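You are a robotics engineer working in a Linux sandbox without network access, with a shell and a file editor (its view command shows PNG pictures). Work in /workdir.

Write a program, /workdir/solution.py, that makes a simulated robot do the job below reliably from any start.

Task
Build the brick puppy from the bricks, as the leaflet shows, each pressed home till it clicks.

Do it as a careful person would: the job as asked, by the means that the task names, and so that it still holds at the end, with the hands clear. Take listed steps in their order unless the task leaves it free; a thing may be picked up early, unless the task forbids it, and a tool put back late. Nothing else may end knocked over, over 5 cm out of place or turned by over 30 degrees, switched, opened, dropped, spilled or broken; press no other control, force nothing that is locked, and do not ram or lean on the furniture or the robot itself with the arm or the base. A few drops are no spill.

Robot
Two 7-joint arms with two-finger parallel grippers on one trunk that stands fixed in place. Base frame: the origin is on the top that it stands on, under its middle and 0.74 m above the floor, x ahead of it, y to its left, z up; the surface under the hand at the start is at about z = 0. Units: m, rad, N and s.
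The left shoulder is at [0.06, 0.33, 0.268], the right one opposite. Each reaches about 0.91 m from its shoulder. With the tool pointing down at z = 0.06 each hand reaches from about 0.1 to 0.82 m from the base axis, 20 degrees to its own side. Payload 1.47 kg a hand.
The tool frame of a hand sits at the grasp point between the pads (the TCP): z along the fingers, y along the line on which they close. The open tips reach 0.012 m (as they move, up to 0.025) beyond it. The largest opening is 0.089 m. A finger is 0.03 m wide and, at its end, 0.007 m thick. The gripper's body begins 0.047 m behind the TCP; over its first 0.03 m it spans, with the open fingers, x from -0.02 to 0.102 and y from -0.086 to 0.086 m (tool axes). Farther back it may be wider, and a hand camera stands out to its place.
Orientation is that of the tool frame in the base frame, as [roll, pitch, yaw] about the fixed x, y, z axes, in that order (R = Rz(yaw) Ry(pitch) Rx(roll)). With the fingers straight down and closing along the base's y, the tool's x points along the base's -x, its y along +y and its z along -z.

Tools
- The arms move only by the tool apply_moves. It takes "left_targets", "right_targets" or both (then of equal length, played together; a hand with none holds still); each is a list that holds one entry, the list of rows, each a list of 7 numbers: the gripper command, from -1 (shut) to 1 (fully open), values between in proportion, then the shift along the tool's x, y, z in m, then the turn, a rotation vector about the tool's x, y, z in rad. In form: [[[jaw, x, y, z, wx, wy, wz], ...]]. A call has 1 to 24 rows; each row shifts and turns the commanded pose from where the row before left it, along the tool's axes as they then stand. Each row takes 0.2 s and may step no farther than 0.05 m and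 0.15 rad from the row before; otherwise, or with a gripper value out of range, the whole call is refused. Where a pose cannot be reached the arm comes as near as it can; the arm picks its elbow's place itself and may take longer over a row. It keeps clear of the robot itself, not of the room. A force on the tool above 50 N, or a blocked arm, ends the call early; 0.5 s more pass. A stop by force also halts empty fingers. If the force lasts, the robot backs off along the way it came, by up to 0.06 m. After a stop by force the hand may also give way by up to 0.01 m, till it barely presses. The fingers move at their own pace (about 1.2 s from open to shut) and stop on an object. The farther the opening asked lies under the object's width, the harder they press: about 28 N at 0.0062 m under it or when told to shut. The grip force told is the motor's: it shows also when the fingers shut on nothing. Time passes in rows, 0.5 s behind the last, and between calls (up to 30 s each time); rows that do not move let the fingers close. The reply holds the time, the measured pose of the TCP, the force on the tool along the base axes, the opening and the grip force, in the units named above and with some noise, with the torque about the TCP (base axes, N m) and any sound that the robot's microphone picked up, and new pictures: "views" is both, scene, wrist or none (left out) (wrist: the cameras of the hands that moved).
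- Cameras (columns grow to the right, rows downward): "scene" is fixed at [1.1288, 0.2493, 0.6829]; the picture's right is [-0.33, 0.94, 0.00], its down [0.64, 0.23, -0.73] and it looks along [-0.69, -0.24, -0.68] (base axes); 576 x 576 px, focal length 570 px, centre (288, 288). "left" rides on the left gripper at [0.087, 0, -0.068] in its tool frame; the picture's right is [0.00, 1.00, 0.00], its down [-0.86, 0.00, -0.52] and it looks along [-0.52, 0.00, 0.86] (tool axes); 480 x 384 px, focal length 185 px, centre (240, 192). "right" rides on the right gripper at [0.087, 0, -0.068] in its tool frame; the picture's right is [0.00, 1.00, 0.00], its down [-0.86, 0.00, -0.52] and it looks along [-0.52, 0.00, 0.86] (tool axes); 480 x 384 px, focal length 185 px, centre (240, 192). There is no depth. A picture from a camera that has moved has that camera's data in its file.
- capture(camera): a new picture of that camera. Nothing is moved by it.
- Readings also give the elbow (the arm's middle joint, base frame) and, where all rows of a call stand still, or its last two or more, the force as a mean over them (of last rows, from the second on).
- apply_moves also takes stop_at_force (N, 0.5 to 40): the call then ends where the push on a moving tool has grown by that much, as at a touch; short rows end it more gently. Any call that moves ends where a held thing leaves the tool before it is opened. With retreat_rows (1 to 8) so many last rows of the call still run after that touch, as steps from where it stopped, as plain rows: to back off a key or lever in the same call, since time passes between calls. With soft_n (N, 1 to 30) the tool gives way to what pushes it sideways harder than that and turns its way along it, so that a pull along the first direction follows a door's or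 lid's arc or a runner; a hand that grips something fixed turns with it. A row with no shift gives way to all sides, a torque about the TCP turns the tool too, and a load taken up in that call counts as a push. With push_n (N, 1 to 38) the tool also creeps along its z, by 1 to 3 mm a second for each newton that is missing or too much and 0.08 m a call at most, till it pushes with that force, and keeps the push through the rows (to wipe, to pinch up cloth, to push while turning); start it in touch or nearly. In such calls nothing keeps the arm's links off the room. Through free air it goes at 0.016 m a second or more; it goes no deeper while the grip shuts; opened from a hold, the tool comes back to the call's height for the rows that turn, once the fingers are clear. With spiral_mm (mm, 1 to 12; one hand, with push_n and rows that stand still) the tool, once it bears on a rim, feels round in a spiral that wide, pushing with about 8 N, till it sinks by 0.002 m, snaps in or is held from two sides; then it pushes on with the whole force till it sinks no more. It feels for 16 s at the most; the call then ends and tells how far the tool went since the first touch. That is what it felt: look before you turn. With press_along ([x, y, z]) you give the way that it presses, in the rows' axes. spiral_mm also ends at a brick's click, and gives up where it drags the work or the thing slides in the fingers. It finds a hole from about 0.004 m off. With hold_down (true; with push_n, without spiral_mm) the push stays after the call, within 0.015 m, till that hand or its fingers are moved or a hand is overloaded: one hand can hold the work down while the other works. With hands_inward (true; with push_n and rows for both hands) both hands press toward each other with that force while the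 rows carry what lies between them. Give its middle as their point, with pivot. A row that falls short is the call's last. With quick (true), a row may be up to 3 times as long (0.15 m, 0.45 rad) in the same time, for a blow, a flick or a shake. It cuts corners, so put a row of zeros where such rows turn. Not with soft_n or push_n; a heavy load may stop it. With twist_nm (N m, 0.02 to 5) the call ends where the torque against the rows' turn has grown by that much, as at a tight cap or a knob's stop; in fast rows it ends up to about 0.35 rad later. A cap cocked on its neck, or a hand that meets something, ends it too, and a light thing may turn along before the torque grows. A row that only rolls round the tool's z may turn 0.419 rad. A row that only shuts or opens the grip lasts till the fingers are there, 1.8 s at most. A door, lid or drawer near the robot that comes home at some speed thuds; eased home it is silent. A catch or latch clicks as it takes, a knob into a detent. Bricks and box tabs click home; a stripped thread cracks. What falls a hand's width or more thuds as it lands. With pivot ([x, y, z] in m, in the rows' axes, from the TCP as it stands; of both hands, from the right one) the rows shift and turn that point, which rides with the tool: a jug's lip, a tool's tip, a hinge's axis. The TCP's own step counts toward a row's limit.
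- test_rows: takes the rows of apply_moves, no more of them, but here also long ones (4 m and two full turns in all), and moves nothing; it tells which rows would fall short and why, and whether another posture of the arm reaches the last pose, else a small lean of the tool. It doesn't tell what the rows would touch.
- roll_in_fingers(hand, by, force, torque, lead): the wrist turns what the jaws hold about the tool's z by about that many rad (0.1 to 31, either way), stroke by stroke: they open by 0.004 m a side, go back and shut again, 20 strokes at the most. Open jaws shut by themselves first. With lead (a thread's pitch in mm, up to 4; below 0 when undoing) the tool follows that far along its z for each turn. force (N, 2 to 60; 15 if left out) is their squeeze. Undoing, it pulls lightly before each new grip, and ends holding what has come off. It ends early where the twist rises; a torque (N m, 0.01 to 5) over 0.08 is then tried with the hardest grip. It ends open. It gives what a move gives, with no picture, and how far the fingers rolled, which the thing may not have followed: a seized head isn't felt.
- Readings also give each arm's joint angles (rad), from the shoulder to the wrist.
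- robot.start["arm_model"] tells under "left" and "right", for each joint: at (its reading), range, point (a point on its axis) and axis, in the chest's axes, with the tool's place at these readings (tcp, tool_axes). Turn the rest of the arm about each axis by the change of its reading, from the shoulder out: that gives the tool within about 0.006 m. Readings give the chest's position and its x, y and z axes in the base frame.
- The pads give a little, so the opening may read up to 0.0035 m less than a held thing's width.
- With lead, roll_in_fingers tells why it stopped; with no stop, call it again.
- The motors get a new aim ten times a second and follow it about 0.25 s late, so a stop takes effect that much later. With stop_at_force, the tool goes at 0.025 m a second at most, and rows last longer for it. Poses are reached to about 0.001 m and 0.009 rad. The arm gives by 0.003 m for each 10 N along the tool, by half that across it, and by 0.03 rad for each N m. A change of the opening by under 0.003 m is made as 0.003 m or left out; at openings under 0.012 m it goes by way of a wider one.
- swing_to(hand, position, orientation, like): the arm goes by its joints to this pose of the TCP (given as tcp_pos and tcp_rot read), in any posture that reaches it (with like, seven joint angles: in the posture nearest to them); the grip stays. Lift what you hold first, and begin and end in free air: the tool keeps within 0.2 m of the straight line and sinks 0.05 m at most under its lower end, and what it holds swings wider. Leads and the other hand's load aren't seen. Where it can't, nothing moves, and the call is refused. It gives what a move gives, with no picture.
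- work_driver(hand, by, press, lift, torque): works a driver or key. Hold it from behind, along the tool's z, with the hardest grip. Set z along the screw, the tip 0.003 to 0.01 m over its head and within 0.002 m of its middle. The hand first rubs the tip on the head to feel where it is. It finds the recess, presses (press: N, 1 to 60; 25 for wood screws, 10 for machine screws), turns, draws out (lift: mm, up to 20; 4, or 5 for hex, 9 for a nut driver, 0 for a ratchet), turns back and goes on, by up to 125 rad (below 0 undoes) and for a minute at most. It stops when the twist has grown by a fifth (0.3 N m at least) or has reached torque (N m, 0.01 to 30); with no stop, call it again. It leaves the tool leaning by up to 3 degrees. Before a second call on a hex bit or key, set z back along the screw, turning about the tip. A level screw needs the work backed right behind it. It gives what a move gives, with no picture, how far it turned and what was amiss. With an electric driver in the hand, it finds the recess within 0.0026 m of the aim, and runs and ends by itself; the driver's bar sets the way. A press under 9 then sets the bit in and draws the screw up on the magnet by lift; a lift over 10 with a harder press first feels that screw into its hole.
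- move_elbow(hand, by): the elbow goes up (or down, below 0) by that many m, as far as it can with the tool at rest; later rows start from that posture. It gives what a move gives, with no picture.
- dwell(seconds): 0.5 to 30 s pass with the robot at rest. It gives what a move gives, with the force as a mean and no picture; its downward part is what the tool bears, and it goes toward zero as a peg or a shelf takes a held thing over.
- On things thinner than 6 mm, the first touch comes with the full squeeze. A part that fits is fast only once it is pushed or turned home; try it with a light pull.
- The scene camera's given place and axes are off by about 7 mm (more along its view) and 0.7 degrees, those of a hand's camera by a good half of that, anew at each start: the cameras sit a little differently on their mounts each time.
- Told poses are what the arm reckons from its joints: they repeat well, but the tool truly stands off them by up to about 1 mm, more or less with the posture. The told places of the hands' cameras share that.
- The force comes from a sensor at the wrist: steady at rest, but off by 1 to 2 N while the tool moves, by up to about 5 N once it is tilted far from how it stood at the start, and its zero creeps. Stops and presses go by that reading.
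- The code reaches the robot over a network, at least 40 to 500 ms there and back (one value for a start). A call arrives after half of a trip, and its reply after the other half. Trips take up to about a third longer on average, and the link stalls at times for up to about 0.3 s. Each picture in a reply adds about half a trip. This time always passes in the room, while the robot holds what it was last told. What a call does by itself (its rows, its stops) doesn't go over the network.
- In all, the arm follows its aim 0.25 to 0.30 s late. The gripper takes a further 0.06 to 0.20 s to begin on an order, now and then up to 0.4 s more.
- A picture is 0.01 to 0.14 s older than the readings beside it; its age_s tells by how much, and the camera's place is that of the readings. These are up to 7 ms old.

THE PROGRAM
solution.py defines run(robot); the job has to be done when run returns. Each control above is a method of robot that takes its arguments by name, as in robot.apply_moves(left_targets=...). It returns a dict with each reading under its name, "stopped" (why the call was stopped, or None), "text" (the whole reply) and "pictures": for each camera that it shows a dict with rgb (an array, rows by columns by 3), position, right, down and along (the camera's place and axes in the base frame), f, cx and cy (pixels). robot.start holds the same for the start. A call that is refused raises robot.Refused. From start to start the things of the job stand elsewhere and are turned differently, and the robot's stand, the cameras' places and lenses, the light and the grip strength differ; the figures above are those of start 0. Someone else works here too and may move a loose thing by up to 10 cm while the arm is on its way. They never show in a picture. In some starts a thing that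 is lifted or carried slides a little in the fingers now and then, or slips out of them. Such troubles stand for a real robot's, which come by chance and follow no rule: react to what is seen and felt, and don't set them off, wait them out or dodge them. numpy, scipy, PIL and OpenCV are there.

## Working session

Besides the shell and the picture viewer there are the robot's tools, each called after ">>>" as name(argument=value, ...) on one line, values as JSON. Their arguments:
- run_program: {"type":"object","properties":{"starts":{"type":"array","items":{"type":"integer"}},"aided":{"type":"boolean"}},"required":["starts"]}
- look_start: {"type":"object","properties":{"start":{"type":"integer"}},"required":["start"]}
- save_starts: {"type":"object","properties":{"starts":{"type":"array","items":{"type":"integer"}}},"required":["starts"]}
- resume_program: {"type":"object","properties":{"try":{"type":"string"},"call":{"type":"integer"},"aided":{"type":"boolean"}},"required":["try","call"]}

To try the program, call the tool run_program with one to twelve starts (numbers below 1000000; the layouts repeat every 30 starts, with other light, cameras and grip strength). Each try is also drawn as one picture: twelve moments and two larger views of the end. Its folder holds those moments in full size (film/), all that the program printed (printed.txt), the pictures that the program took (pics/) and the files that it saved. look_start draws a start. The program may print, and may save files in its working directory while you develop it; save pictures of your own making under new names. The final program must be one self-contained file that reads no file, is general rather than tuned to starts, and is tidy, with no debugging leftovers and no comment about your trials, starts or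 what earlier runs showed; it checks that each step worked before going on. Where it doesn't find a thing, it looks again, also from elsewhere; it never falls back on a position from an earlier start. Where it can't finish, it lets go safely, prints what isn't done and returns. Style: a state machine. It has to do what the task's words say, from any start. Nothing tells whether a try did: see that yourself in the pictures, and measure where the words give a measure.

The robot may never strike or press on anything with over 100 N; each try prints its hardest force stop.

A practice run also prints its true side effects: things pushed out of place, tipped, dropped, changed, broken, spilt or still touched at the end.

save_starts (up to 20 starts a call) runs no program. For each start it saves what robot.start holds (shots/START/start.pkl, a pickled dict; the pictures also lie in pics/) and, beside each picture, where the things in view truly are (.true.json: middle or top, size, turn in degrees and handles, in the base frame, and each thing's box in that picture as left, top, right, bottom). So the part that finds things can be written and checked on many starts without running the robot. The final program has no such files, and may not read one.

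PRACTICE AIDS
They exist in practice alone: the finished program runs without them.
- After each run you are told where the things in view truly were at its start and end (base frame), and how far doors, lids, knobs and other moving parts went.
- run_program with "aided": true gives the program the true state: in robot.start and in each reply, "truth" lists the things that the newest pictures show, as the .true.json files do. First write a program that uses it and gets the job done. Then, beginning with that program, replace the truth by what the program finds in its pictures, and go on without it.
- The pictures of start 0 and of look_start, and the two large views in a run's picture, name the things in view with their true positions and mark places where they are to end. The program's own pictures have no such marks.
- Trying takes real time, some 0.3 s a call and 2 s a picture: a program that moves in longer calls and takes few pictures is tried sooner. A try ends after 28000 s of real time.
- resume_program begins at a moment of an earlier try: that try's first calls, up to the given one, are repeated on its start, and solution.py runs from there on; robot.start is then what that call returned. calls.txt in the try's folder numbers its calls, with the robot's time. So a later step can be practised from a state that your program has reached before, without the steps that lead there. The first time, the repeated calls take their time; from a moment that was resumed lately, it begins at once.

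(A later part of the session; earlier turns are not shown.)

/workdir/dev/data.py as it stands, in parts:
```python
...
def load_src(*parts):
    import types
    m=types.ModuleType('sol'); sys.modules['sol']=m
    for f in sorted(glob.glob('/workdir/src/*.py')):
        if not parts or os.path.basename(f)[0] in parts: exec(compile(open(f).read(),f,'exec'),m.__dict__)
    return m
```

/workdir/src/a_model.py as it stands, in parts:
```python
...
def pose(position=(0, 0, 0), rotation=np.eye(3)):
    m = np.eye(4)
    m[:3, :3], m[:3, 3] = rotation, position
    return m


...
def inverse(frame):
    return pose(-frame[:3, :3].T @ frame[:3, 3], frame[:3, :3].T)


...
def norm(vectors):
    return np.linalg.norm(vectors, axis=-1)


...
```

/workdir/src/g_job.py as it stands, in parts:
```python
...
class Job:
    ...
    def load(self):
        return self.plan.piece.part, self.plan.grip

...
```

>>> run_program(starts=[4220,4222,4223,4225,4228,4229,4227,4219,4204,4206,4210,4214])

```text
start 4220: the program ran to its end; ended at 1216 s after 681 calls; force stops 0; side effects: none; picture: runs/033_start4220/film.png
truly, at the start (base frame, m): green base plate middle [0.349, -0.113, 0.005], turned 176.0 degrees; white two-by-two brick middle [0.213, 0.422, 0.012], turned 114.0 degrees; white two-by-two brick middle [0.146, -0.43, 0.012], turned 132.0 degrees; orange two-by-two brick middle [0.496, -0.295, 0.012], turned -90.0 degrees; brown two-by-three brick middle [0.474, 0.007, 0.012], turned -162.0 degrees; brown two-by-three brick middle [0.187, -0.129, 0.012], turned -153.0 degrees; white two-by-two brick middle [0.209, 0.284, 0.012], turned 48.0 degrees; brown two-by-two brick middle [0.185, -0.367, 0.012], turned 175.0 degrees; brown two-by-two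 brick middle [0.329, 0.36, 0.012], turned -148.0 degrees; white two-by-two sloped brick middle [0.225, 0.061, 0.012], turned -33.0 degrees; red two-by-two building plate middle [0.325, 0.163, 0.005], turned 64.0 degrees; brown two-by-four brick middle [0.18, 0.186, 0.012], turned -120.0 degrees; black two-by-four brick middle [0.119, 0.06, 0.012], turned 38.0 degrees; beige two-by-two sloped brick middle [0.396, 0.114, 0.012], turned -154.0 degrees; brown two-by-two building tile middle [0.093, 0.23, 0.003], turned 65.0 degrees; leaflet middle [0.639, -0.014, 0.133], turned -96.0 degrees
truly, at the end (base frame, m): green base plate middle [0.345, -0.114, 0.005], turned 176.0 degrees; white two-by-two brick middle [0.393, -0.118, 0.018], turned 176.0 degrees; white two-by-two brick middle [0.329, -0.113, 0.018], turned 86.0 degrees; orange two-by-two brick middle [0.281, -0.11, 0.018], turned -94.0 degrees; brown two-by-three brick middle [0.385, -0.117, 0.037], turned 176.0 degrees; brown two-by-three brick middle [0.337, -0.114, 0.037], turned 176.0 degrees; white two-by-two brick middle [0.361, -0.116, 0.057], turned 176.0 degrees; brown two-by-two brick middle [0.329, -0.113, 0.057], turned 86.0 degrees; brown two-by-two brick middle [0.393, -0.118, 0.057], turned 176.0 degrees; white two-by-two sloped brick middle [0.393, -0.118, 0.076], turned 176.0 degrees; red two-by-two building plate middle [0.329, -0.114, 0.069], turned 176.0 degrees; brown two-by-four brick middle [0.329, -0.114, 0.082], turned 176.0 degrees; black two-by-four brick middle [0.345, -0.115, 0.101], turned 86.0 degrees; beige two-by-two sloped brick middle [0.313, -0.113, 0.101], turned 176.0 degrees; brown two-by-two building tile middle [0.345, -0.115, 0.112], turned 176.0 degrees; leaflet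 middle [0.639, -0.014, 0.133], turned -96.0 degrees
The puppy is built.

start 4222: the program ran to its end; ended at 1027 s after 542 calls; force stops 0; side effects: none; picture: runs/033_start4222/film.png
truly, at the start (base frame, m): green base plate middle [0.348, -0.169, 0.005], turned 86.0 degrees; white two-by-two brick middle [0.319, 0.22, 0.012], turned -156.0 degrees; white two-by-two brick middle [0.399, -0.444, 0.012], turned 123.0 degrees; orange two-by-two brick middle [0.37, -0.356, 0.012], turned 120.0 degrees; brown two-by-three brick middle [0.136, -0.149, 0.012], turned 111.0 degrees; brown two-by-three brick middle [0.296, -0.333, 0.012], turned 142.0 degrees; white two-by-two brick middle [0.242, 0.009, 0.012], turned -5.0 degrees; brown two-by-two brick middle [0.345, -0.503, 0.012], turned -27.0 degrees; white two-by-two sloped brick middle [0.196, -0.482, 0.012], turned -46.0 degrees; red two-by-two building plate middle [0.211, 0.089, 0.005], turned 107.0 degrees; brown two-by-four brick middle [0.351, 0.126, 0.012], turned -21.0 degrees; black two-by-four brick middle [0.174, 0.205, 0.012], turned -158.0 degrees; beige two-by-two sloped brick middle [0.495, 0.198, 0.012], turned -1.0 degrees; brown two-by-two building tile middle [0.048, -0.08, 0.003], turned 20.0 degrees; leaflet middle [0.612, -0.164, 0.133], turned -95.0 degrees
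truly, at the end (base frame, m): green base plate middle [0.348, -0.169, 0.005], turned 84.0 degrees; white two-by-two brick middle [0.346, -0.185, 0.057], turned -6.0 degrees; white two-by-two brick middle [0.349, -0.154, 0.018], turned -96.0 degrees; orange two-by-two brick middle [0.354, -0.106, 0.018], turned 174.0 degrees; brown two-by-three brick middle [0.348, -0.162, 0.037], turned -96.0 degrees; brown two-by-three brick middle [0.344, -0.209, 0.037], turned -95.0 degrees; white two-by-two brick middle [0.343, -0.217, 0.018], turned -95.0 degrees; brown two-by-two brick middle [0.343, -0.217, 0.057], turned 85.0 degrees; brown two-by-two brick middle [0.349, -0.154, 0.057], turned 84.0 degrees; white two-by-two sloped brick middle [0.343, -0.217, 0.076], turned 84.0 degrees; brown two-by-four brick middle [0.349, -0.154, 0.082], turned -96.0 degrees; black two-by-four brick middle [0.348, -0.17, 0.101], turned 174.0 degrees; beige two-by-two sloped brick middle [0.351, -0.138, 0.102], turned 84.0 degrees; brown two-by-two building tile middle [0.347, -0.17, 0.112], turned -6.0 degrees; leaflet middle [0.612, -0.164, 0.133], turned -95.0 degrees; sidewalk chalk box middle [0.665, 0.4, 0.023], turned -78.0 degrees
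The puppy is built.

start 4223: the program ran to its end; ended at 1036 s after 508 calls; force stops 0; side effects: none; picture: runs/033_start4223/film.png
truly, at the start (base frame, m): green base plate middle [0.378, -0.21, 0.005], turned 151.0 degrees; white two-by-two brick middle [0.509, -0.175, 0.012], turned -112.0 degrees; white two-by-two brick middle [0.733, -0.3, 0.012], turned 139.0 degrees; orange two-by-two brick middle [0.59, -0.327, 0.012], turned 166.0 degrees; brown two-by-three brick middle [0.244, -0.059, 0.012], turned -140.0 degrees; brown two-by-three brick middle [0.664, -0.47, 0.012], turned -90.0 degrees; white two-by-two brick middle [0.201, 0.132, 0.012], turned 44.0 degrees; brown two-by-two brick middle [0.453, -0.065, 0.012], turned 50.0 degrees; brown two-by-two brick middle [0.175, -0.085, 0.012], turned 79.0 degrees; white two-by-two sloped brick middle [0.595, -0.191, 0.012], turned 167.0 degrees; red two-by-two building plate middle [0.257, -0.271, 0.005], turned 41.0 degrees; brown two-by-four brick middle [0.334, 0.065, 0.012], turned 80.0 degrees; black two-by-four brick middle [0.126, 0.074, 0.012], turned 154.0 degrees; beige two-by-two sloped brick middle [0.018, -0.134, 0.012], turned 90.0 degrees; brown two-by-two building tile middle [0.198, -0.207, 0.003], turned -5.0 degrees; leaflet middle [0.669, 0.004, 0.133], turned -43.0 degrees
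truly, at the end (base frame, m): green base plate middle [0.378, -0.208, 0.005], turned 150.0 degrees; white two-by-two brick middle [0.419, -0.232, 0.018], turned -120.0 degrees; white two-by-two brick middle [0.391, -0.216, 0.057], turned 150.0 degrees; orange two-by-two brick middle [0.322, -0.176, 0.018], turned 150.0 degrees; brown two-by-three brick middle [0.412, -0.228, 0.037], turned -30.0 degrees; brown two-by-three brick middle [0.371, -0.204, 0.037], turned 150.0 degrees; white two-by-two brick middle [0.364, -0.2, 0.018], turned 150.0 degrees; brown two-by-two brick middle [0.419, -0.232, 0.057], turned 60.0 degrees; brown two-by-two brick middle [0.364, -0.2, 0.057], turned -120.0 degrees; white two-by-two sloped brick middle [0.419, -0.232, 0.076], turned 150.0 degrees; brown two-by-four brick middle [0.364, -0.2, 0.082], turned 150.0 degrees; black two-by-four brick middle [0.378, -0.208, 0.101], turned 60.0 degrees; beige two-by-two sloped brick middle [0.35, -0.192, 0.101], turned 150.0 degrees; brown two-by-two building tile middle [0.378, -0.208, 0.112], turned 150.0 degrees; leaflet middle [0.669, 0.004, 0.133], turned -43.0 degrees
The puppy is built.

start 4225: the program ran to its end; ended at 1108 s after 568 calls; force stops 0; side effects: none; picture: runs/033_start4225/film.png
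truly, at the start (base frame, m): green base plate middle [0.291, 0.3, 0.005], turned 90.0 degrees; white two-by-two brick middle [0.284, 0.448, 0.012], turned -24.0 degrees; white two-by-two brick middle [0.3, 0.125, 0.012], turned -33.0 degrees; orange two-by-two brick middle [0.182, 0.347, 0.012], turned 148.0 degrees; brown two-by-three brick middle [0.158, -0.113, 0.012], turned -122.0 degrees; brown two-by-three brick middle [0.352, -0.171, 0.012], turned -44.0 degrees; white two-by-two brick middle [0.245, 0.735, 0.012], turned -1.0 degrees; brown two-by-two brick middle [0.242, 0.027, 0.012], turned -142.0 degrees; brown two-by-two brick middle [0.098, 0.521, 0.012], turned -74.0 degrees; white two-by-two sloped brick middle [0.173, 0.041, 0.012], turned 81.0 degrees; red two-by-two building plate middle [0.085, 0.222, 0.005], turned 46.0 degrees; brown two-by-four brick middle [0.33, 0.57, 0.012], turned -22.0 degrees; black two-by-four brick middle [0.208, 0.445, 0.012], turned 166.0 degrees; beige two-by-two sloped brick middle [0.42, 0.314, 0.012], turned -112.0 degrees; brown two-by-two building tile middle [0.475, 0.645, 0.003], turned 177.0 degrees; leaflet middle [0.576, 0.24, 0.133], turned -95.0 degrees
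truly, at the end (base frame, m): green base plate middle [0.294, 0.3, 0.005], turned 91.0 degrees; white two-by-two brick middle [0.294, 0.316, 0.018], turned -89.0 degrees; white two-by-two brick middle [0.294, 0.252, 0.018], turned 91.0 degrees; orange two-by-two brick middle [0.293, 0.364, 0.018], turned 1.0 degrees; brown two-by-three brick middle [0.294, 0.308, 0.037], turned 91.0 degrees; brown two-by-three brick middle [0.294, 0.26, 0.037], turned 91.0 degrees; white two-by-two brick middle [0.294, 0.284, 0.057], turned 91.0 degrees; brown two-by-two brick middle [0.294, 0.252, 0.057], turned -89.0 degrees; brown two-by-two brick middle [0.294, 0.316, 0.057], turned 91.0 degrees; white two-by-two sloped brick middle [0.294, 0.252, 0.076], turned 91.0 degrees; brown two-by-four brick middle [0.294, 0.316, 0.082], turned -89.0 degrees; black two-by-four brick middle [0.294, 0.3, 0.101], turned -179.0 degrees; beige two-by-two sloped brick middle [0.293, 0.332, 0.102], turned 91.0 degrees; brown two-by-two building tile middle [0.294, 0.3, 0.112], turned -179.0 degrees; leaflet middle [0.576, 0.24, 0.133], turned -95.0 degrees
The puppy is built.

start 4228: the program ran to its end; ended at 854 s after 489 calls; force stops 0; side effects: none; picture: runs/033_start4228/film.png
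truly, at the start (base frame, m): green base plate middle [0.375, -0.03, 0.005], turned -180.0 degrees; white two-by-two brick middle [0.416, 0.189, 0.012], turned -170.0 degrees; white two-by-two brick middle [0.333, 0.108, 0.012], turned 127.0 degrees; orange two-by-two brick middle [0.093, -0.183, 0.012], turned 18.0 degrees; brown two-by-three brick middle [0.219, -0.06, 0.012], turned 170.0 degrees; brown two-by-three brick middle [0.094, 0.221, 0.012], turned 20.0 degrees; white two-by-two brick middle [0.637, -0.163, 0.012], turned 156.0 degrees; brown two-by-two brick middle [0.203, 0.131, 0.012], turned 156.0 degrees; brown two-by-two brick middle [0.648, -0.015, 0.012], turned 4.0 degrees; white two-by-two sloped brick middle [0.209, 0.046, 0.012], turned 84.0 degrees; red two-by-two building plate middle [0.405, 0.118, 0.005], turned -96.0 degrees; brown two-by-four brick middle [0.737, 0.163, 0.012], turned 144.0 degrees; black two-by-four brick middle [0.444, 0.273, 0.012], turned -155.0 degrees; beige two-by-two sloped brick middle [0.653, 0.19, 0.012], turned -27.0 degrees; brown two-by-two building tile middle [0.517, -0.029, 0.003], turned -14.0 degrees; leaflet middle [0.404, -0.345, 0.133], turned 174.0 degrees
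truly, at the end (base frame, m): green base plate middle [0.372, -0.031, 0.005], turned 179.0 degrees; white two-by-two brick middle [0.356, -0.03, 0.057], turned -1.0 degrees; white two-by-two brick middle [0.388, -0.031, 0.018], turned -91.0 degrees; orange two-by-two brick middle [0.436, -0.032, 0.018], turned 179.0 degrees; brown two-by-three brick middle [0.332, -0.03, 0.037], turned 179.0 degrees; brown two-by-three brick middle [0.38, -0.031, 0.037], turned 179.0 degrees; white two-by-two brick middle [0.324, -0.03, 0.018], turned 179.0 degrees; brown two-by-two brick middle [0.324, -0.03, 0.057], turned 89.0 degrees; brown two-by-two brick middle [0.388, -0.031, 0.057], turned 179.0 degrees; white two-by-two sloped brick middle [0.324, -0.03, 0.076], turned -1.0 degrees; red two-by-two building plate middle [0.388, -0.031, 0.069], turned 89.0 degrees; brown two-by-four brick middle [0.388, -0.031, 0.082], turned -1.0 degrees; black two-by-four brick middle [0.372, -0.031, 0.101], turned -91.0 degrees; beige two-by-two sloped brick middle [0.404, -0.031, 0.101], turned -1.0 degrees; brown two-by-two building tile middle [0.372, -0.031, 0.112], turned -91.0 degrees; leaflet middle [0.404, -0.345, 0.133], turned 174.0 degrees
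The puppy is built.

start 4229: the program ran to its end; ended at 1202 s after 584 calls; force stops 0; side effects: none; picture: runs/033_start4229/film.png
truly, at the start (base frame, m): green base plate middle [0.36, 0.256, 0.005], turned 39.0 degrees; white two-by-two brick middle [0.52, 0.426, 0.012], turned 125.0 degrees; white two-by-two brick middle [0.176, 0.08, 0.012], turned -126.0 degrees; orange two-by-two brick middle [0.305, 0.098, 0.012], turned -146.0 degrees; brown two-by-three brick middle [0.388, 0.127, 0.012], turned 130.0 degrees; brown two-by-three brick middle [0.168, -0.104, 0.012], turned -152.0 degrees; white two-by-two brick middle [0.591, 0.591, 0.012], turned -141.0 degrees; brown two-by-two brick middle [0.183, 0.404, 0.012], turned 112.0 degrees; brown two-by-two brick middle [0.473, 0.234, 0.012], turned 144.0 degrees; white two-by-two sloped brick middle [0.18, 0.177, 0.012], turned 136.0 degrees; red two-by-two building plate middle [0.732, 0.29, 0.005], turned 166.0 degrees; brown two-by-four brick middle [0.783, 0.484, 0.012], turned -172.0 degrees; black two-by-four brick middle [0.479, 0.546, 0.012], turned -17.0 degrees; beige two-by-two sloped brick middle [0.223, 0.31, 0.012], turned 176.0 degrees; brown two-by-two building tile middle [0.375, 0.442, 0.003], turned 82.0 degrees; leaflet middle [0.549, 0.036, 0.133], turned -133.0 degrees
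truly, at the end (base frame, m): green base plate middle [0.356, 0.253, 0.005], turned 38.0 degrees; white two-by-two brick middle [0.369, 0.263, 0.018], turned -52.0 degrees; white two-by-two brick middle [0.318, 0.224, 0.018], turned -142.0 degrees; orange two-by-two brick middle [0.407, 0.292, 0.018], turned -142.0 degrees; brown two-by-three brick middle [0.325, 0.229, 0.037], turned -142.0 degrees; brown two-by-three brick middle [0.363, 0.258, 0.037], turned 38.0 degrees; white two-by-two brick middle [0.344, 0.243, 0.057], turned -53.0 degrees; brown two-by-two brick middle [0.369, 0.263, 0.057], turned -142.0 degrees; brown two-by-two brick middle [0.318, 0.224, 0.057], turned -142.0 degrees; white two-by-two sloped brick middle [0.318, 0.224, 0.076], turned 38.0 degrees; red two-by-two building plate middle [0.369, 0.263, 0.069], turned -52.0 degrees; brown two-by-four brick middle [0.369, 0.263, 0.082], turned 38.0 degrees; black two-by-four brick middle [0.356, 0.253, 0.101], turned -52.0 degrees; beige two-by-two sloped brick middle [0.381, 0.273, 0.101], turned 38.0 degrees; brown two-by-two building tile middle [0.356, 0.253, 0.112], turned 128.0 degrees; leaflet middle [0.549, 0.036, 0.133], turned -133.0 degrees
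The puppy is built.

start 4227: the program ran to its end; ended at 1447 s after 768 calls; force stops 0; side effects: none; picture: runs/033_start4227/film.png
truly, at the start (base frame, m): green base plate middle [0.258, 0.25, 0.005], turned -47.0 degrees; white two-by-two brick middle [0.483, 0.466, 0.012], turned -147.0 degrees; white two-by-two brick middle [0.355, 0.069, 0.012], turned 165.0 degrees; orange two-by-two brick middle [0.286, 0.05, 0.012], turned -18.0 degrees; brown two-by-three brick middle [0.227, -0.055, 0.012], turned 142.0 degrees; brown two-by-three brick middle [0.116, 0.193, 0.012], turned -73.0 degrees; white two-by-two brick middle [0.379, 0.333, 0.012], turned -133.0 degrees; brown two-by-two brick middle [0.065, 0.095, 0.012], turned -116.0 degrees; brown two-by-two brick middle [0.507, 0.073, 0.012], turned 120.0 degrees; white two-by-two sloped brick middle [-0.001, -0.208, 0.012], turned -122.0 degrees; red two-by-two building plate middle [0.413, 0.411, 0.005], turned -151.0 degrees; brown two-by-four brick middle [0.676, 0.316, 0.012], turned 162.0 degrees; black two-by-four brick middle [0.488, 0.363, 0.012], turned -41.0 degrees; beige two-by-two sloped brick middle [0.665, 0.132, 0.012], turned -123.0 degrees; brown two-by-two building tile middle [0.464, 0.178, 0.003], turned -6.0 degrees; leaflet middle [0.555, -0.141, 0.133], turned -143.0 degrees
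truly, at the end (base frame, m): green base plate middle [0.314, 0.224, 0.005], turned -48.0 degrees; white two-by-two brick middle [0.324, 0.212, 0.057], turned -138.0 degrees; white two-by-two brick middle [0.346, 0.188, 0.018], turned 132.0 degrees; orange two-by-two brick middle [0.271, 0.271, 0.018], turned -138.0 degrees; brown two-by-three brick middle [0.34, 0.194, 0.037], turned -48.0 degrees; brown two-by-two brick middle [0.346, 0.188, 0.057], turned 132.0 degrees; white two-by-two sloped brick middle [0.346, 0.188, 0.076], turned 132.0 degrees; brown two-by-four brick middle [0.303, 0.235, 0.082], turned 132.0 degrees; black two-by-four brick middle [0.314, 0.224, 0.101], turned -138.0 degrees; beige two-by-two sloped brick middle [0.293, 0.247, 0.101], turned 132.0 degrees; brown two-by-two building tile middle [0.314, 0.224, 0.112], turned -48.0 degrees; leaflet middle [0.555, -0.141, 0.133], turned -143.0 degrees
The puppy is built.

start 4219: the program ran to its end; ended at 1071 s after 571 calls; force stops 0; side effects: none; picture: runs/033_start4219/film.png
truly, at the start (base frame, m): green base plate middle [0.434, 0.237, 0.005], turned 146.0 degrees; white two-by-two brick middle [0.573, 0.283, 0.012], turned -143.0 degrees; white two-by-two brick middle [0.38, 0.073, 0.012], turned -171.0 degrees; orange two-by-two brick middle [0.303, 0.197, 0.012], turned 92.0 degrees; brown two-by-three brick middle [0.15, 0.252, 0.012], turned -58.0 degrees; brown two-by-three brick middle [0.271, 0.049, 0.012], turned 73.0 degrees; white two-by-two brick middle [0.569, 0.498, 0.012], turned 81.0 degrees; brown two-by-two brick middle [-0.025, 0.147, 0.012], turned -122.0 degrees; brown two-by-two brick middle [0.704, 0.329, 0.012], turned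 -154.0 degrees; white two-by-two sloped brick middle [0.227, -0.016, 0.012], turned -60.0 degrees; red two-by-two building plate middle [0.511, 0.336, 0.005], turned 121.0 degrees; brown two-by-four brick middle [0.698, 0.217, 0.012], turned 166.0 degrees; black two-by-four brick middle [0.27, 0.37, 0.012], turned 12.0 degrees; beige two-by-two sloped brick middle [0.606, 0.383, 0.012], turned 35.0 degrees; brown two-by-two building tile middle [0.413, 0.505, 0.003], turned -30.0 degrees; leaflet middle [0.556, -0.113, 0.133], turned -136.0 degrees
truly, at the end (base frame, m): green base plate middle [0.428, 0.241, 0.005], turned 145.0 degrees; white two-by-two brick middle [0.414, 0.25, 0.018], turned 145.0 degrees; white two-by-two brick middle [0.467, 0.214, 0.018], turned -35.0 degrees; orange two-by-two brick middle [0.375, 0.277, 0.018], turned 145.0 degrees; brown two-by-three brick middle [0.461, 0.218, 0.037], turned 145.0 degrees; brown two-by-three brick middle [0.421, 0.245, 0.037], turned -35.0 degrees; white two-by-two brick middle [0.441, 0.232, 0.057], turned 55.0 degrees; brown two-by-two brick middle [0.414, 0.25, 0.057], turned 145.0 degrees; brown two-by-two brick middle [0.467, 0.213, 0.057], turned -124.0 degrees; white two-by-two sloped brick middle [0.467, 0.213, 0.076], turned 146.0 degrees; red two-by-two building plate middle [0.414, 0.25, 0.069], turned -35.0 degrees; brown two-by-four brick middle [0.415, 0.25, 0.082], turned 145.0 degrees; black two-by-four brick middle [0.428, 0.241, 0.101], turned 55.0 degrees; beige two-by-two sloped brick middle [0.401, 0.259, 0.102], turned 146.0 degrees; brown two-by-two building tile middle [0.428, 0.24, 0.112], turned -35.0 degrees; leaflet middle [0.556, -0.113, 0.133], turned -136.0 degrees
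The puppy is built.

start 4204: the program ran to its end; ended at 1285 s after 661 calls; force stops 0; side effects: none; picture: runs/033_start4204/film.png
truly, at the start (base frame, m): green base plate middle [0.49, 0.164, 0.005], turned 113.0 degrees; white two-by-two brick middle [0.68, -0.131, 0.012], turned 64.0 degrees; white two-by-two brick middle [0.461, -0.13, 0.012], turned 23.0 degrees; orange two-by-two brick middle [0.175, 0.051, 0.012], turned -48.0 degrees; brown two-by-three brick middle [0.33, 0.113, 0.012], turned -162.0 degrees; brown two-by-three brick middle [0.314, -0.072, 0.012], turned 96.0 degrees; white two-by-two brick middle [0.831, 0.221, 0.012], turned 14.0 degrees; brown two-by-two brick middle [0.256, 0.039, 0.012], turned 1.0 degrees; brown two-by-two brick middle [0.612, -0.077, 0.012], turned 81.0 degrees; white two-by-two sloped brick middle [0.24, 0.139, 0.012], turned -37.0 degrees; red two-by-two building plate middle [0.31, 0.057, 0.005], turned 8.0 degrees; brown two-by-four brick middle [0.556, -0.184, 0.012], turned -13.0 degrees; black two-by-four brick middle [0.692, -0.023, 0.012], turned 59.0 degrees; beige two-by-two sloped brick middle [0.683, 0.233, 0.012], turned -162.0 degrees; brown two-by-two building tile middle [0.498, 0.009, 0.003], turned 72.0 degrees; leaflet middle [0.56, -0.325, 0.133], turned 178.0 degrees
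truly, at the end (base frame, m): green base plate middle [0.485, 0.163, 0.005], turned 112.0 degrees; white two-by-two brick middle [0.503, 0.119, 0.018], turned -158.0 degrees; white two-by-two brick middle [0.479, 0.178, 0.018], turned 22.0 degrees; orange two-by-two brick middle [0.461, 0.223, 0.018], turned -68.0 degrees; brown two-by-three brick middle [0.482, 0.171, 0.037], turned 112.0 degrees; brown two-by-three brick middle [0.5, 0.126, 0.037], turned -68.0 degrees; white two-by-two brick middle [0.491, 0.149, 0.057], turned -158.0 degrees; brown two-by-two brick middle [0.503, 0.119, 0.057], turned 22.0 degrees; brown two-by-two brick middle [0.479, 0.178, 0.057], turned -68.0 degrees; white two-by-two sloped brick middle [0.503, 0.119, 0.076], turned 112.0 degrees; red two-by-two building plate middle [0.479, 0.178, 0.069], turned -158.0 degrees; brown two-by-four brick middle [0.479, 0.178, 0.082], turned -68.0 degrees; black two-by-four brick middle [0.485, 0.164, 0.102], turned -158.0 degrees; beige two-by-two sloped brick middle [0.473, 0.193, 0.101], turned 112.0 degrees; brown two-by-two building tile middle [0.485, 0.164, 0.112], turned 113.0 degrees; leaflet middle [0.56, -0.325, 0.133], turned 178.0 degrees
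The puppy is built.

start 4206: the program ran to its end; ended at 1169 s after 604 calls; force stops 0; side effects: none; picture: runs/033_start4206/film.png
truly, at the start (base frame, m): green base plate middle [0.312, -0.113, 0.005], turned 135.0 degrees; white two-by-two brick middle [0.227, 0.007, 0.012], turned -49.0 degrees; white two-by-two brick middle [0.395, -0.045, 0.012], turned 35.0 degrees; orange two-by-two brick middle [0.352, -0.26, 0.012], turned -126.0 degrees; brown two-by-three brick middle [0.312, 0.044, 0.012], turned -13.0 degrees; brown two-by-three brick middle [0.522, -0.109, 0.012], turned -20.0 degrees; white two-by-two brick middle [0.095, 0.21, 0.012], turned 106.0 degrees; brown two-by-two brick middle [0.514, -0.451, 0.012], turned 15.0 degrees; brown two-by-two brick middle [0.148, 0.096, 0.012], turned 18.0 degrees; white two-by-two sloped brick middle [0.402, -0.361, 0.012], turned -17.0 degrees; red two-by-two building plate middle [0.212, -0.178, 0.005], turned -99.0 degrees; brown two-by-four brick middle [-0.063, 0.156, 0.012], turned 26.0 degrees; black two-by-four brick middle [0.148, -0.051, 0.012], turned -92.0 degrees; beige two-by-two sloped brick middle [0.001, 0.094, 0.012], turned -36.0 degrees; brown two-by-two building tile middle [0.173, 0.029, 0.003], turned -165.0 degrees; leaflet middle [0.532, 0.16, 0.133], turned -52.0 degrees
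truly, at the end (base frame, m): green base plate middle [0.311, -0.105, 0.005], turned 136.0 degrees; white two-by-two brick middle [0.299, -0.094, 0.018], turned 46.0 degrees; white two-by-two brick middle [0.345, -0.138, 0.018], turned -45.0 degrees; orange two-by-two brick middle [0.265, -0.06, 0.018], turned -134.0 degrees; brown two-by-three brick middle [0.339, -0.133, 0.037], turned 135.0 degrees; brown two-by-three brick middle [0.305, -0.099, 0.037], turned 136.0 degrees; white two-by-two brick middle [0.322, -0.116, 0.057], turned -134.0 degrees; brown two-by-two brick middle [0.299, -0.094, 0.057], turned -134.0 degrees; brown two-by-two brick middle [0.345, -0.138, 0.057], turned -45.0 degrees; white two-by-two sloped brick middle [0.345, -0.138, 0.076], turned 135.0 degrees; brown two-by-four brick middle [0.299, -0.094, 0.082], turned 136.0 degrees; black two-by-four brick middle [0.311, -0.105, 0.101], turned -134.0 degrees; beige two-by-two sloped brick middle [0.288, -0.082, 0.101], turned 136.0 degrees; brown two-by-two building tile middle [0.311, -0.105, 0.112], turned -134.0 degrees; leaflet middle [0.532, 0.16, 0.133], turned -52.0 degrees
The puppy is built.

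start 4210: the program ran to its end; ended at 967 s after 529 calls; force stops 0; side effects: none; picture: runs/033_start4210/film.png
truly, at the start (base frame, m): green base plate middle [0.294, -0.084, 0.005], turned 138.0 degrees; white two-by-two brick middle [0.027, -0.223, 0.012], turned -150.0 degrees; white two-by-two brick middle [0.338, -0.455, 0.012], turned 176.0 degrees; orange two-by-two brick middle [0.392, -0.261, 0.012], turned -129.0 degrees; brown two-by-three brick middle [0.498, -0.496, 0.012], turned -179.0 degrees; brown two-by-three brick middle [0.36, -0.342, 0.012], turned -179.0 degrees; white two-by-two brick middle [0.372, 0.001, 0.012], turned -36.0 degrees; brown two-by-two brick middle [0.447, -0.02, 0.012], turned 166.0 degrees; brown two-by-two brick middle [0.111, 0.2, 0.012], turned 18.0 degrees; white two-by-two sloped brick middle [0.564, -0.13, 0.012], turned 17.0 degrees; red two-by-two building plate middle [-0.091, 0.114, 0.005], turned -165.0 degrees; brown two-by-four brick middle [0.09, -0.179, 0.012], turned 149.0 degrees; black two-by-four brick middle [0.181, -0.147, 0.012], turned 61.0 degrees; beige two-by-two sloped brick middle [0.127, -0.046, 0.012], turned 154.0 degrees; brown two-by-two building tile middle [0.009, 0.095, 0.003], turned -128.0 degrees; leaflet middle [0.629, 0.046, 0.133], turned -50.0 degrees
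truly, at the end (base frame, m): green base plate middle [0.294, -0.085, 0.005], turned 138.0 degrees; white two-by-two brick middle [0.306, -0.095, 0.057], turned 138.0 degrees; white two-by-two brick middle [0.282, -0.074, 0.018], turned 48.0 degrees; orange two-by-two brick middle [0.246, -0.042, 0.018], turned -132.0 degrees; brown two-by-three brick middle [0.288, -0.079, 0.037], turned 138.0 degrees; brown two-by-three brick middle [0.324, -0.111, 0.037], turned -41.0 degrees; white two-by-two brick middle [0.33, -0.117, 0.018], turned 138.0 degrees; brown two-by-two brick middle [0.33, -0.116, 0.057], turned 139.0 degrees; brown two-by-two brick middle [0.282, -0.074, 0.057], turned -42.0 degrees; white two-by-two sloped brick middle [0.33, -0.116, 0.076], turned 139.0 degrees; brown two-by-four brick middle [0.282, -0.074, 0.082], turned -42.0 degrees; black two-by-four brick middle [0.294, -0.085, 0.101], turned 48.0 degrees; beige two-by-two sloped brick middle [0.27, -0.063, 0.101], turned 139.0 degrees; brown two-by-two building tile middle [0.294, -0.084, 0.112], turned 48.0 degrees; leaflet middle [0.629, 0.046, 0.133], turned -50.0 degrees
The puppy is built.

start 4214: the program ran to its end; ended at 777 s after 494 calls; force stops 0; side effects: none; picture: runs/033_start4214/film.png
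truly, at the start (base frame, m): green base plate middle [0.376, -0.15, 0.005], turned 138.0 degrees; white two-by-two brick middle [0.366, -0.324, 0.012], turned 119.0 degrees; white two-by-two brick middle [0.25, -0.302, 0.012], turned 6.0 degrees; orange two-by-two brick middle [0.473, -0.272, 0.012], turned -40.0 degrees; brown two-by-three brick middle [0.432, -0.395, 0.012], turned 56.0 degrees; brown two-by-three brick middle [0.563, -0.502, 0.012], turned -122.0 degrees; white two-by-two brick middle [0.237, -0.002, 0.012], turned 90.0 degrees; brown two-by-two brick middle [0.462, -0.093, 0.012], turned 104.0 degrees; brown two-by-two brick middle [0.171, -0.092, 0.012], turned 62.0 degrees; white two-by-two sloped brick middle [0.496, -0.452, 0.012], turned -159.0 degrees; red two-by-two building plate middle [0.023, 0.131, 0.005], turned 23.0 degrees; brown two-by-four brick middle [0.119, 0.033, 0.012], turned 63.0 degrees; black two-by-four brick middle [0.29, 0.054, 0.012], turned 70.0 degrees; beige two-by-two sloped brick middle [0.264, -0.226, 0.012], turned -129.0 degrees; brown two-by-two building tile middle [0.401, -0.032, 0.003], turned -87.0 degrees; leaflet middle [0.61, -0.037, 0.133], turned -45.0 degrees
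truly, at the end (base frame, m): green base plate middle [0.368, -0.152, 0.005], turned 138.0 degrees; white two-by-two brick middle [0.356, -0.141, 0.018], turned -42.0 degrees; white two-by-two brick middle [0.38, -0.162, 0.057], turned 138.0 degrees; orange two-by-two brick middle [0.321, -0.108, 0.018], turned -42.0 degrees; brown two-by-three brick middle [0.398, -0.178, 0.037], turned -42.0 degrees; brown two-by-three brick middle [0.362, -0.146, 0.037], turned 138.0 degrees; white two-by-two brick middle [0.404, -0.184, 0.018], turned 138.0 degrees; brown two-by-two brick middle [0.404, -0.184, 0.057], turned 137.0 degrees; brown two-by-two brick middle [0.356, -0.141, 0.057], turned -132.0 degrees; white two-by-two sloped brick middle [0.404, -0.184, 0.076], turned 137.0 degrees; red two-by-two building plate middle [0.356, -0.141, 0.069], turned 138.0 degrees; brown two-by-four brick middle [0.356, -0.141, 0.082], turned -42.0 degrees; black two-by-four brick middle [0.368, -0.152, 0.101], turned 47.0 degrees; beige two-by-two sloped brick middle [0.344, -0.13, 0.101], turned 138.0 degrees; brown two-by-two building tile middle [0.368, -0.152, 0.112], turned -133.0 degrees; leaflet middle [0.61, -0.037, 0.133], turned -45.0 degrees
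The puppy is built.
```

```bash
cd /workdir; ls runs/033_start4227 runs/033_start4227/film | head -40; head -5 runs/033_start4227/calls.txt; python - <<'E'
import glob,cv2,numpy as np
ims=[]
for d in sorted(glob.glob('/workdir/runs/033_*')):
    im=cv2.imread(d+'/film.png'); print(d,im.shape)
E
grep -il "thud\|left the tool" runs/033_*/*.txt
```

```text
runs/033_start4227:
calls.txt
film
film.png
pics
printed.txt
solution.py

runs/033_start4227/film:
00_0s.png
01_70s.png
02_102s.png
03_169s.png
04_256s.png
05_354s.png
06_444s.png
07_623s.png
08_855s.png
09_1136s.png
10_1262s.png
11_1447s.png
1 1.2 s move_elbow
2 2.9 s apply_moves
3 3.9 s move_elbow
4 5.7 s apply_moves
5 6.6 s apply_moves
/workdir/runs/033_start4204 (1000, 1280, 3)
/workdir/runs/033_start4206 (1000, 1280, 3)
/workdir/runs/033_start4210 (1000, 1280, 3)
/workdir/runs/033_start4214 (1000, 1280, 3)
/workdir/runs/033_start4219 (1000, 1280, 3)
/workdir/runs/033_start4220 (1000, 1280, 3)
/workdir/runs/033_start4222 (1000, 1280, 3)
/workdir/runs/033_start4223 (1000, 1280, 3)
/workdir/runs/033_start4225 (1000, 1280, 3)
/workdir/runs/033_start4227 (1000, 1280, 3)
/workdir/runs/033_start4228 (1000, 1280, 3)
/workdir/runs/033_start4229 (1000, 1280, 3)
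```

View /workdir/runs/033_start4227/film.png

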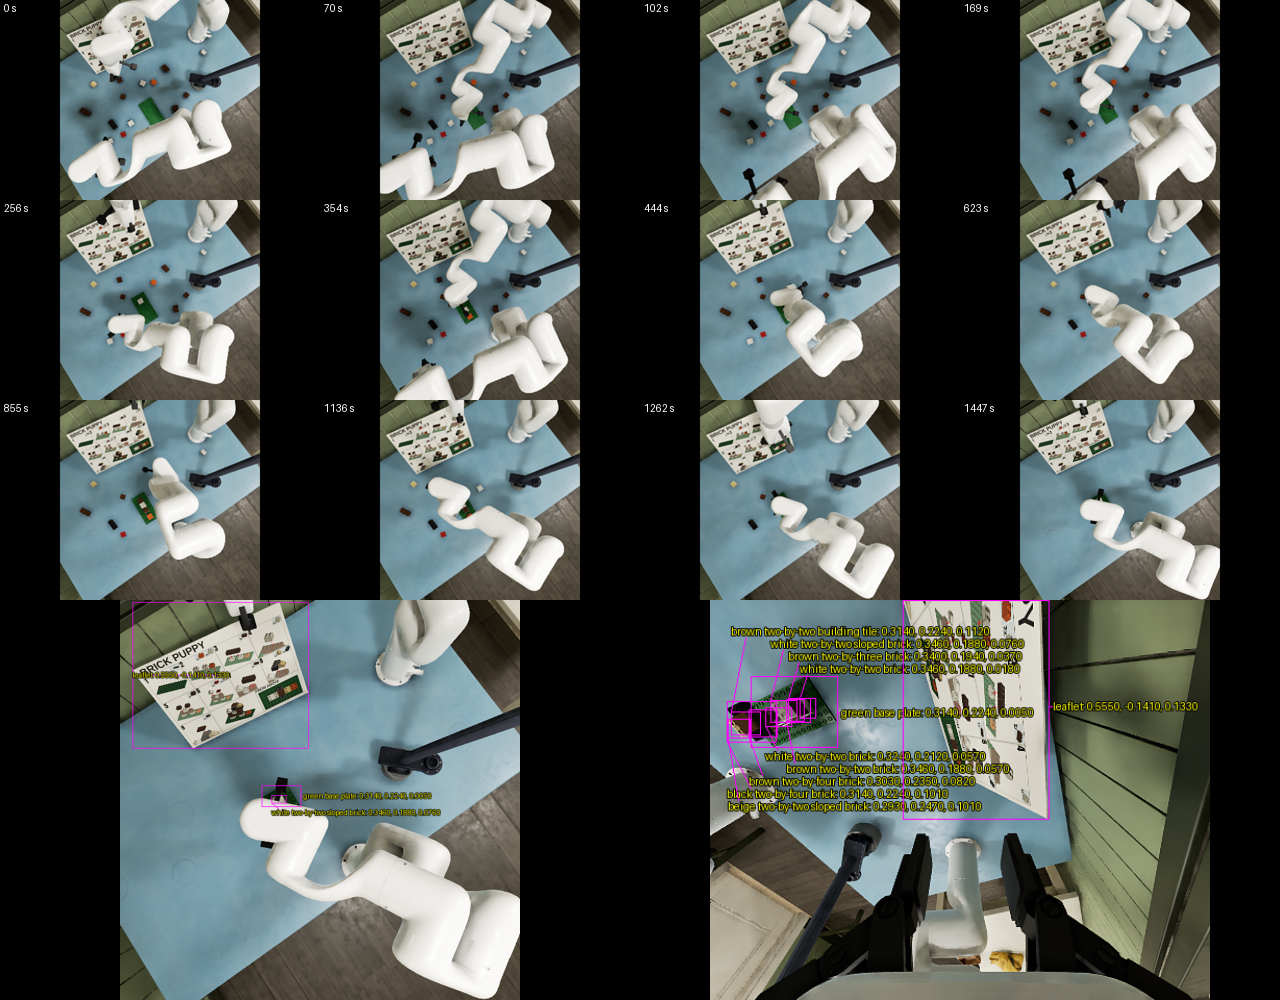

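```bash
cd /workdir; ls runs/033_start4227/pics | tail -4; awk '{print $4}' runs/033_start4227/calls.txt | sort | uniq -c; sort -k5 runs/033_start4227/calls.txt | awk 'NF>4' | head; python - <<'E'
import glob,cv2,numpy as np,os
ims=[]
for d in sorted(glob.glob('/workdir/runs/033_*')):
    fs=sorted(glob.glob(d+'/pics/*.png'),key=lambda f:int(os.path.basename(f).split('_')[0]))
    im=cv2.imread(fs[-1])[110:340,90:390]; im=cv2.resize(im,None,fx=1.3,fy=1.3,interpolation=cv2.INTER_CUBIC)
    cv2.putText(im,d[-4:]+' n=%d'%len(fs),(5,20),0,0.6,(0,255,255),2); ims.append(im)
cv2.imwrite('/workdir/v/end033.png',np.vstack([np.hstack(ims[i:i+4]) for i in (0,4,8)]))
E
```

```text
818_left.json
818_left.png
820_left.json
820_left.png
    555 apply_moves
      2 move_elbow
    210 swing_to
```

View /workdir/v/end033.png

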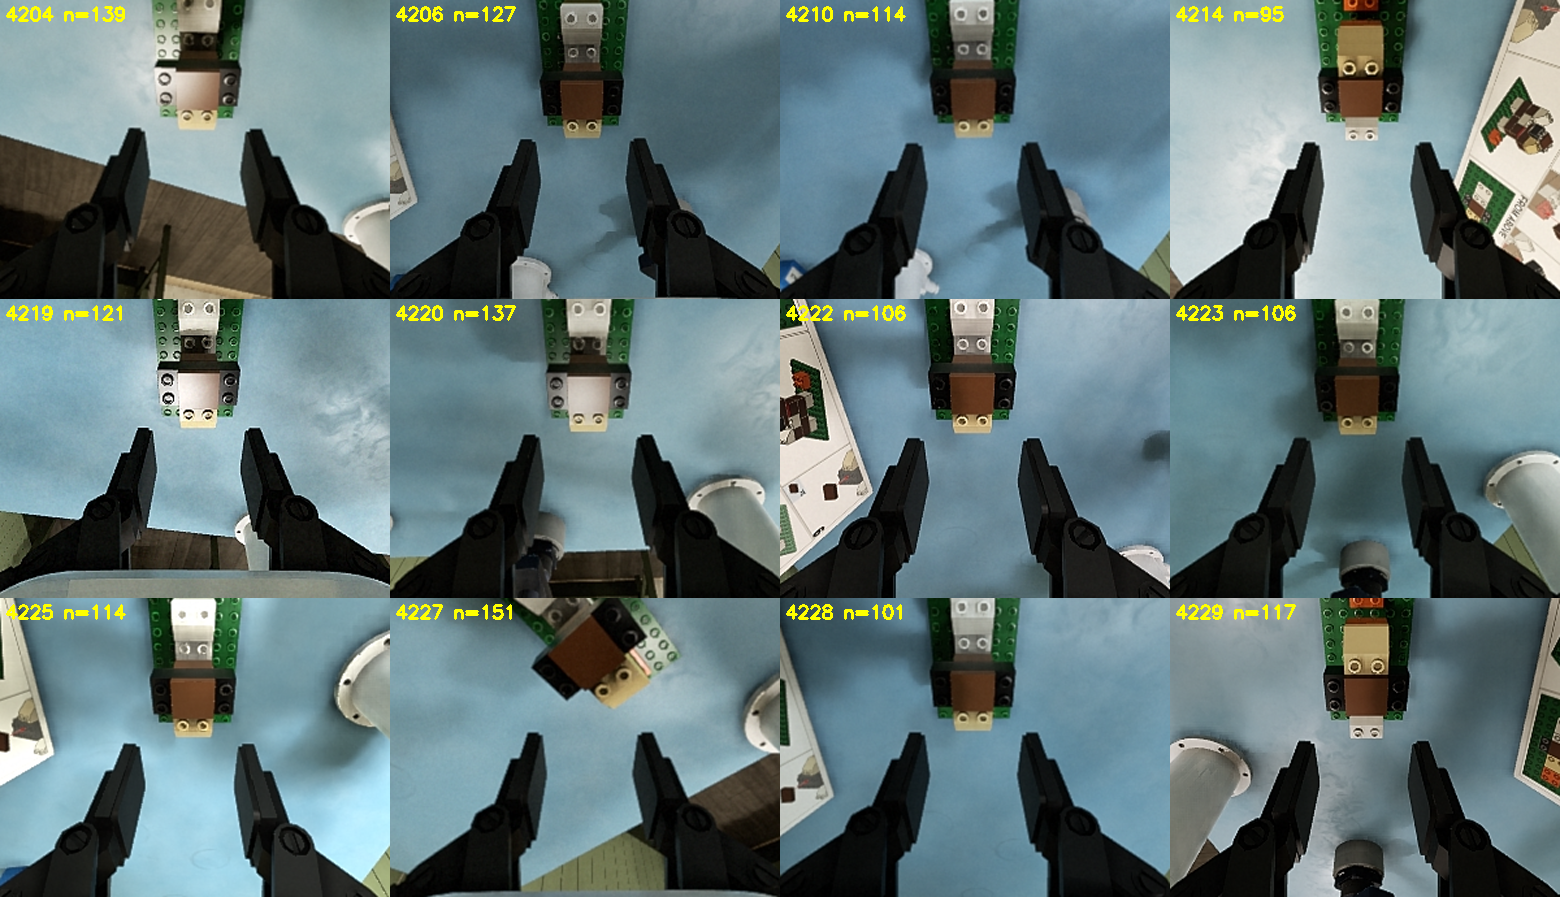

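```bash
cd /workdir/dev; export OMP_NUM_THREADS=1; cat ../runs/033_start4227/pics/820_left.json | head -30; cat > t_seq.py <<'E'
from data import *
S=load_src('a','b','c')
for d in sorted(glob.glob('/workdir/runs/%s_*'%sys.argv[1])):
    fs=sorted(glob.glob(d+'/pics/*.json'),key=lambda f:int(os.path.basename(f).split('_')[0]))
    T=[]
    for f in fs:
        j=json.load(open(f)); j=j.get('camera',j) if isinstance(j.get('camera'),dict) else j
        P=S.pose(j['position'],np.column_stack([j['right'],j['down'],j['along']]))@S.inverse(S.CAMERA_MOUNT)
        T.append((os.path.basename(f)[:-5],P))
    T=[t for t in T if 'scene' not in t[0]]
    ev=[]
    for k,(n,P) in enumerate(T):
        if P[2,3]<0.04 and k and T[k-1][1][2,3]>0.07 and S.norm(P[:2,3]-T[k-1][1][:2,3])<0.03 and abs(T[k-1][1][2,3]-P[2,3]-0.07)<0.012: ev.append(k)
    print(d[-4:],'grips',len(ev))
    for a,b in zip(ev,ev[1:]+[len(T)]):
        zs=[int(round(t[1][2,3]*1000)) for t in T[a:b]]
        placed=any(abs(zs[i]-zs[i+1]-36)<6 and zs[i+1]>30 for i in range(1,len(zs)-1)) 
        if not placed or len(zs)>9: print('    ','' if placed else 'NOT PLACED',T[a][0],zs)
E
timeout 200 python t_seq.py 033
```

```text
{"position": [0.313, 0.1767, 0.2409], "right": [-1.0, -0.0054, 0.0026], "down": [-0.0033, 0.856, 0.5169], "along": [-0.0049, 0.5169, -0.856], "f": 185.1, "cx": 240.0, "cy": 192.0, "age_s": 0.044}4204 grips 17
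     NOT PLACED 075_right [32, 85, 100, 100, 101, 100, 103]
     NOT PLACED 107_right [33, 85, 100, 100, 100, 100, 103]
      215_right [34, 104, 68, 68, 114, 103, 100, 100, 100, 100, 103]
      272_right [33, 104, 68, 113, 160, 110, 110, 181, 179, 180, 179, 180, 180, 180, 180, 180, 240, 180, 180, 138, 139, 139, 139, 107, 99, 100, 100, 99, 102]
     NOT PLACED 444_left [33, 123, 134, 133, 133, 133, 103]
4206 grips 17
     NOT PLACED 106_left [33, 84, 100, 100, 99, 100, 103]
     NOT PLACED 136_left [32, 100, 100, 100, 100, 100, 99, 100, 100, 103]
     NOT PLACED 235_left [33, 100, 100, 100, 100, 103]
      281_left [33, 104, 68, 115, 107, 99, 100, 100, 100, 103]
      526_left [32, 167, 131, 177, 103, 100, 100, 100, 100, 103]
4210 grips 14
      153_right [33, 103, 67, 113, 160, 170, 106, 100, 160, 160, 100, 106, 100, 100, 100, 100, 103]
      260_right [33, 122, 87, 132, 158, 158, 159, 158, 107, 100, 100, 100, 100, 102]
      394_left [26, 135, 99, 145, 103, 100, 100, 100, 100, 102]
4214 grips 14
4219 grips 17
      127_left [32, 84, 48, 94, 107, 100, 100, 100, 100, 103]
     NOT PLACED 249_left [32, 99, 101, 100, 100, 103]
     NOT PLACED 331_right [34, 124, 100, 100, 100, 100, 102]
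      402_left [32, 133, 133, 133, 133, 100, 99, 100, 100, 102]
4220 grips 14
      078_left [33, 84, 48, 94, 120, 120, 119, 120, 107, 101, 100, 100, 100, 103]
      202_left [33, 104, 68, 114, 103, 100, 100, 100, 99, 103]
      253_left [32, 102, 66, 113, 160, 110, 107, 114, 114, 114, 115, 103]
      338_left [33, 122, 87, 132, 107, 133, 133, 133, 133, 103]
      451_left [26, 135, 101, 145, 106, 100, 100, 100, 100, 103]
      590_right [33, 168, 132, 132, 132, 132, 132, 131, 132, 132, 178, 96, 100, 100, 100, 99, 96]
4222 grips 15
      047_left [33, 83, 48, 48, 94, 120, 120, 120, 120, 103]
     NOT PLACED 268_right [33, 123, 100, 100, 100, 100, 103]
      438_right [33, 148, 113, 113, 113, 158, 107, 100, 100, 100, 100, 103]
4223 grips 15
     NOT PLACED 222_right [33, 123, 101, 100, 100, 100, 103]
      451_right [32, 167, 131, 131, 131, 177, 100, 100, 100, 100, 100, 97]
4225 grips 14
      094_left [33, 84, 47, 94, 106, 101, 101, 101, 101, 103]
      324_left [32, 141, 106, 152, 100, 100, 101, 100, 100, 96]
      409_left [33, 148, 112, 159, 106, 100, 100, 100, 100, 102]
      525_left [28, 182, 145, 145, 146, 147, 145, 146, 145, 146, 145, 203]
4227 grips 18
      180_right [34, 104, 69, 69, 69, 69, 113, 107, 107, 114, 114, 114, 114, 103]
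     NOT PLACED 459_right [32, 101, 100, 101, 100, 103]
      484_left [33, 123, 86, 132, 107, 133, 134, 134, 133, 103]
      547_right [32, 134, 133, 133, 133, 101, 100, 100, 100, 102]
4228 grips 14
      082_right [33, 84, 48, 94, 107, 100, 100, 100, 100, 102]
      180_right [33, 104, 67, 114, 138, 139, 139, 139, 106, 100, 100, 100, 100, 103]
4229 grips 15
      108_right [34, 85, 49, 49, 49, 95, 120, 120, 120, 120, 103]
      327_left [33, 123, 87, 133, 107, 100, 101, 100, 100, 102]
      435_left [26, 135, 99, 145, 106, 99, 99, 99, 100, 102]
      512_left [33, 168, 131, 177, 107, 100, 100, 100, 100, 103]
```

```bash
cd /workdir; python - <<'E'
import glob,cv2,numpy as np,os
ev=[(4204,75),(4204,107),(4204,444),(4206,106),(4206,136),(4206,235),(4219,249),(4219,331),(4219,402),(4222,268),(4223,222),(4227,459),(4227,547)]
rows=[]
for s,n in ev:
    d=f'/workdir/runs/033_start{s}'
    fs=sorted(glob.glob(d+'/pics/*.png'),key=lambda f:int(os.path.basename(f).split('_')[0]))
    k=[int(os.path.basename(f).split('_')[0]) for f in fs].index(n)
    row=[]
    for f in fs[k-1:k+3]:
        im=cv2.resize(cv2.imread(f)[110:320,115:365],(200,168),interpolation=cv2.INTER_AREA)
        cv2.putText(im,f'{s} '+os.path.basename(f)[:5],(3,14),0,0.45,(0,255,255),1); row.append(im)
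    rows.append(np.hstack(row))
rows.append(0*rows[0])
cv2.imwrite('/workdir/v/ev033.png',np.hstack([np.vstack(rows[:7]),np.vstack(rows[7:])]))
E
```

```text
(no output)
```

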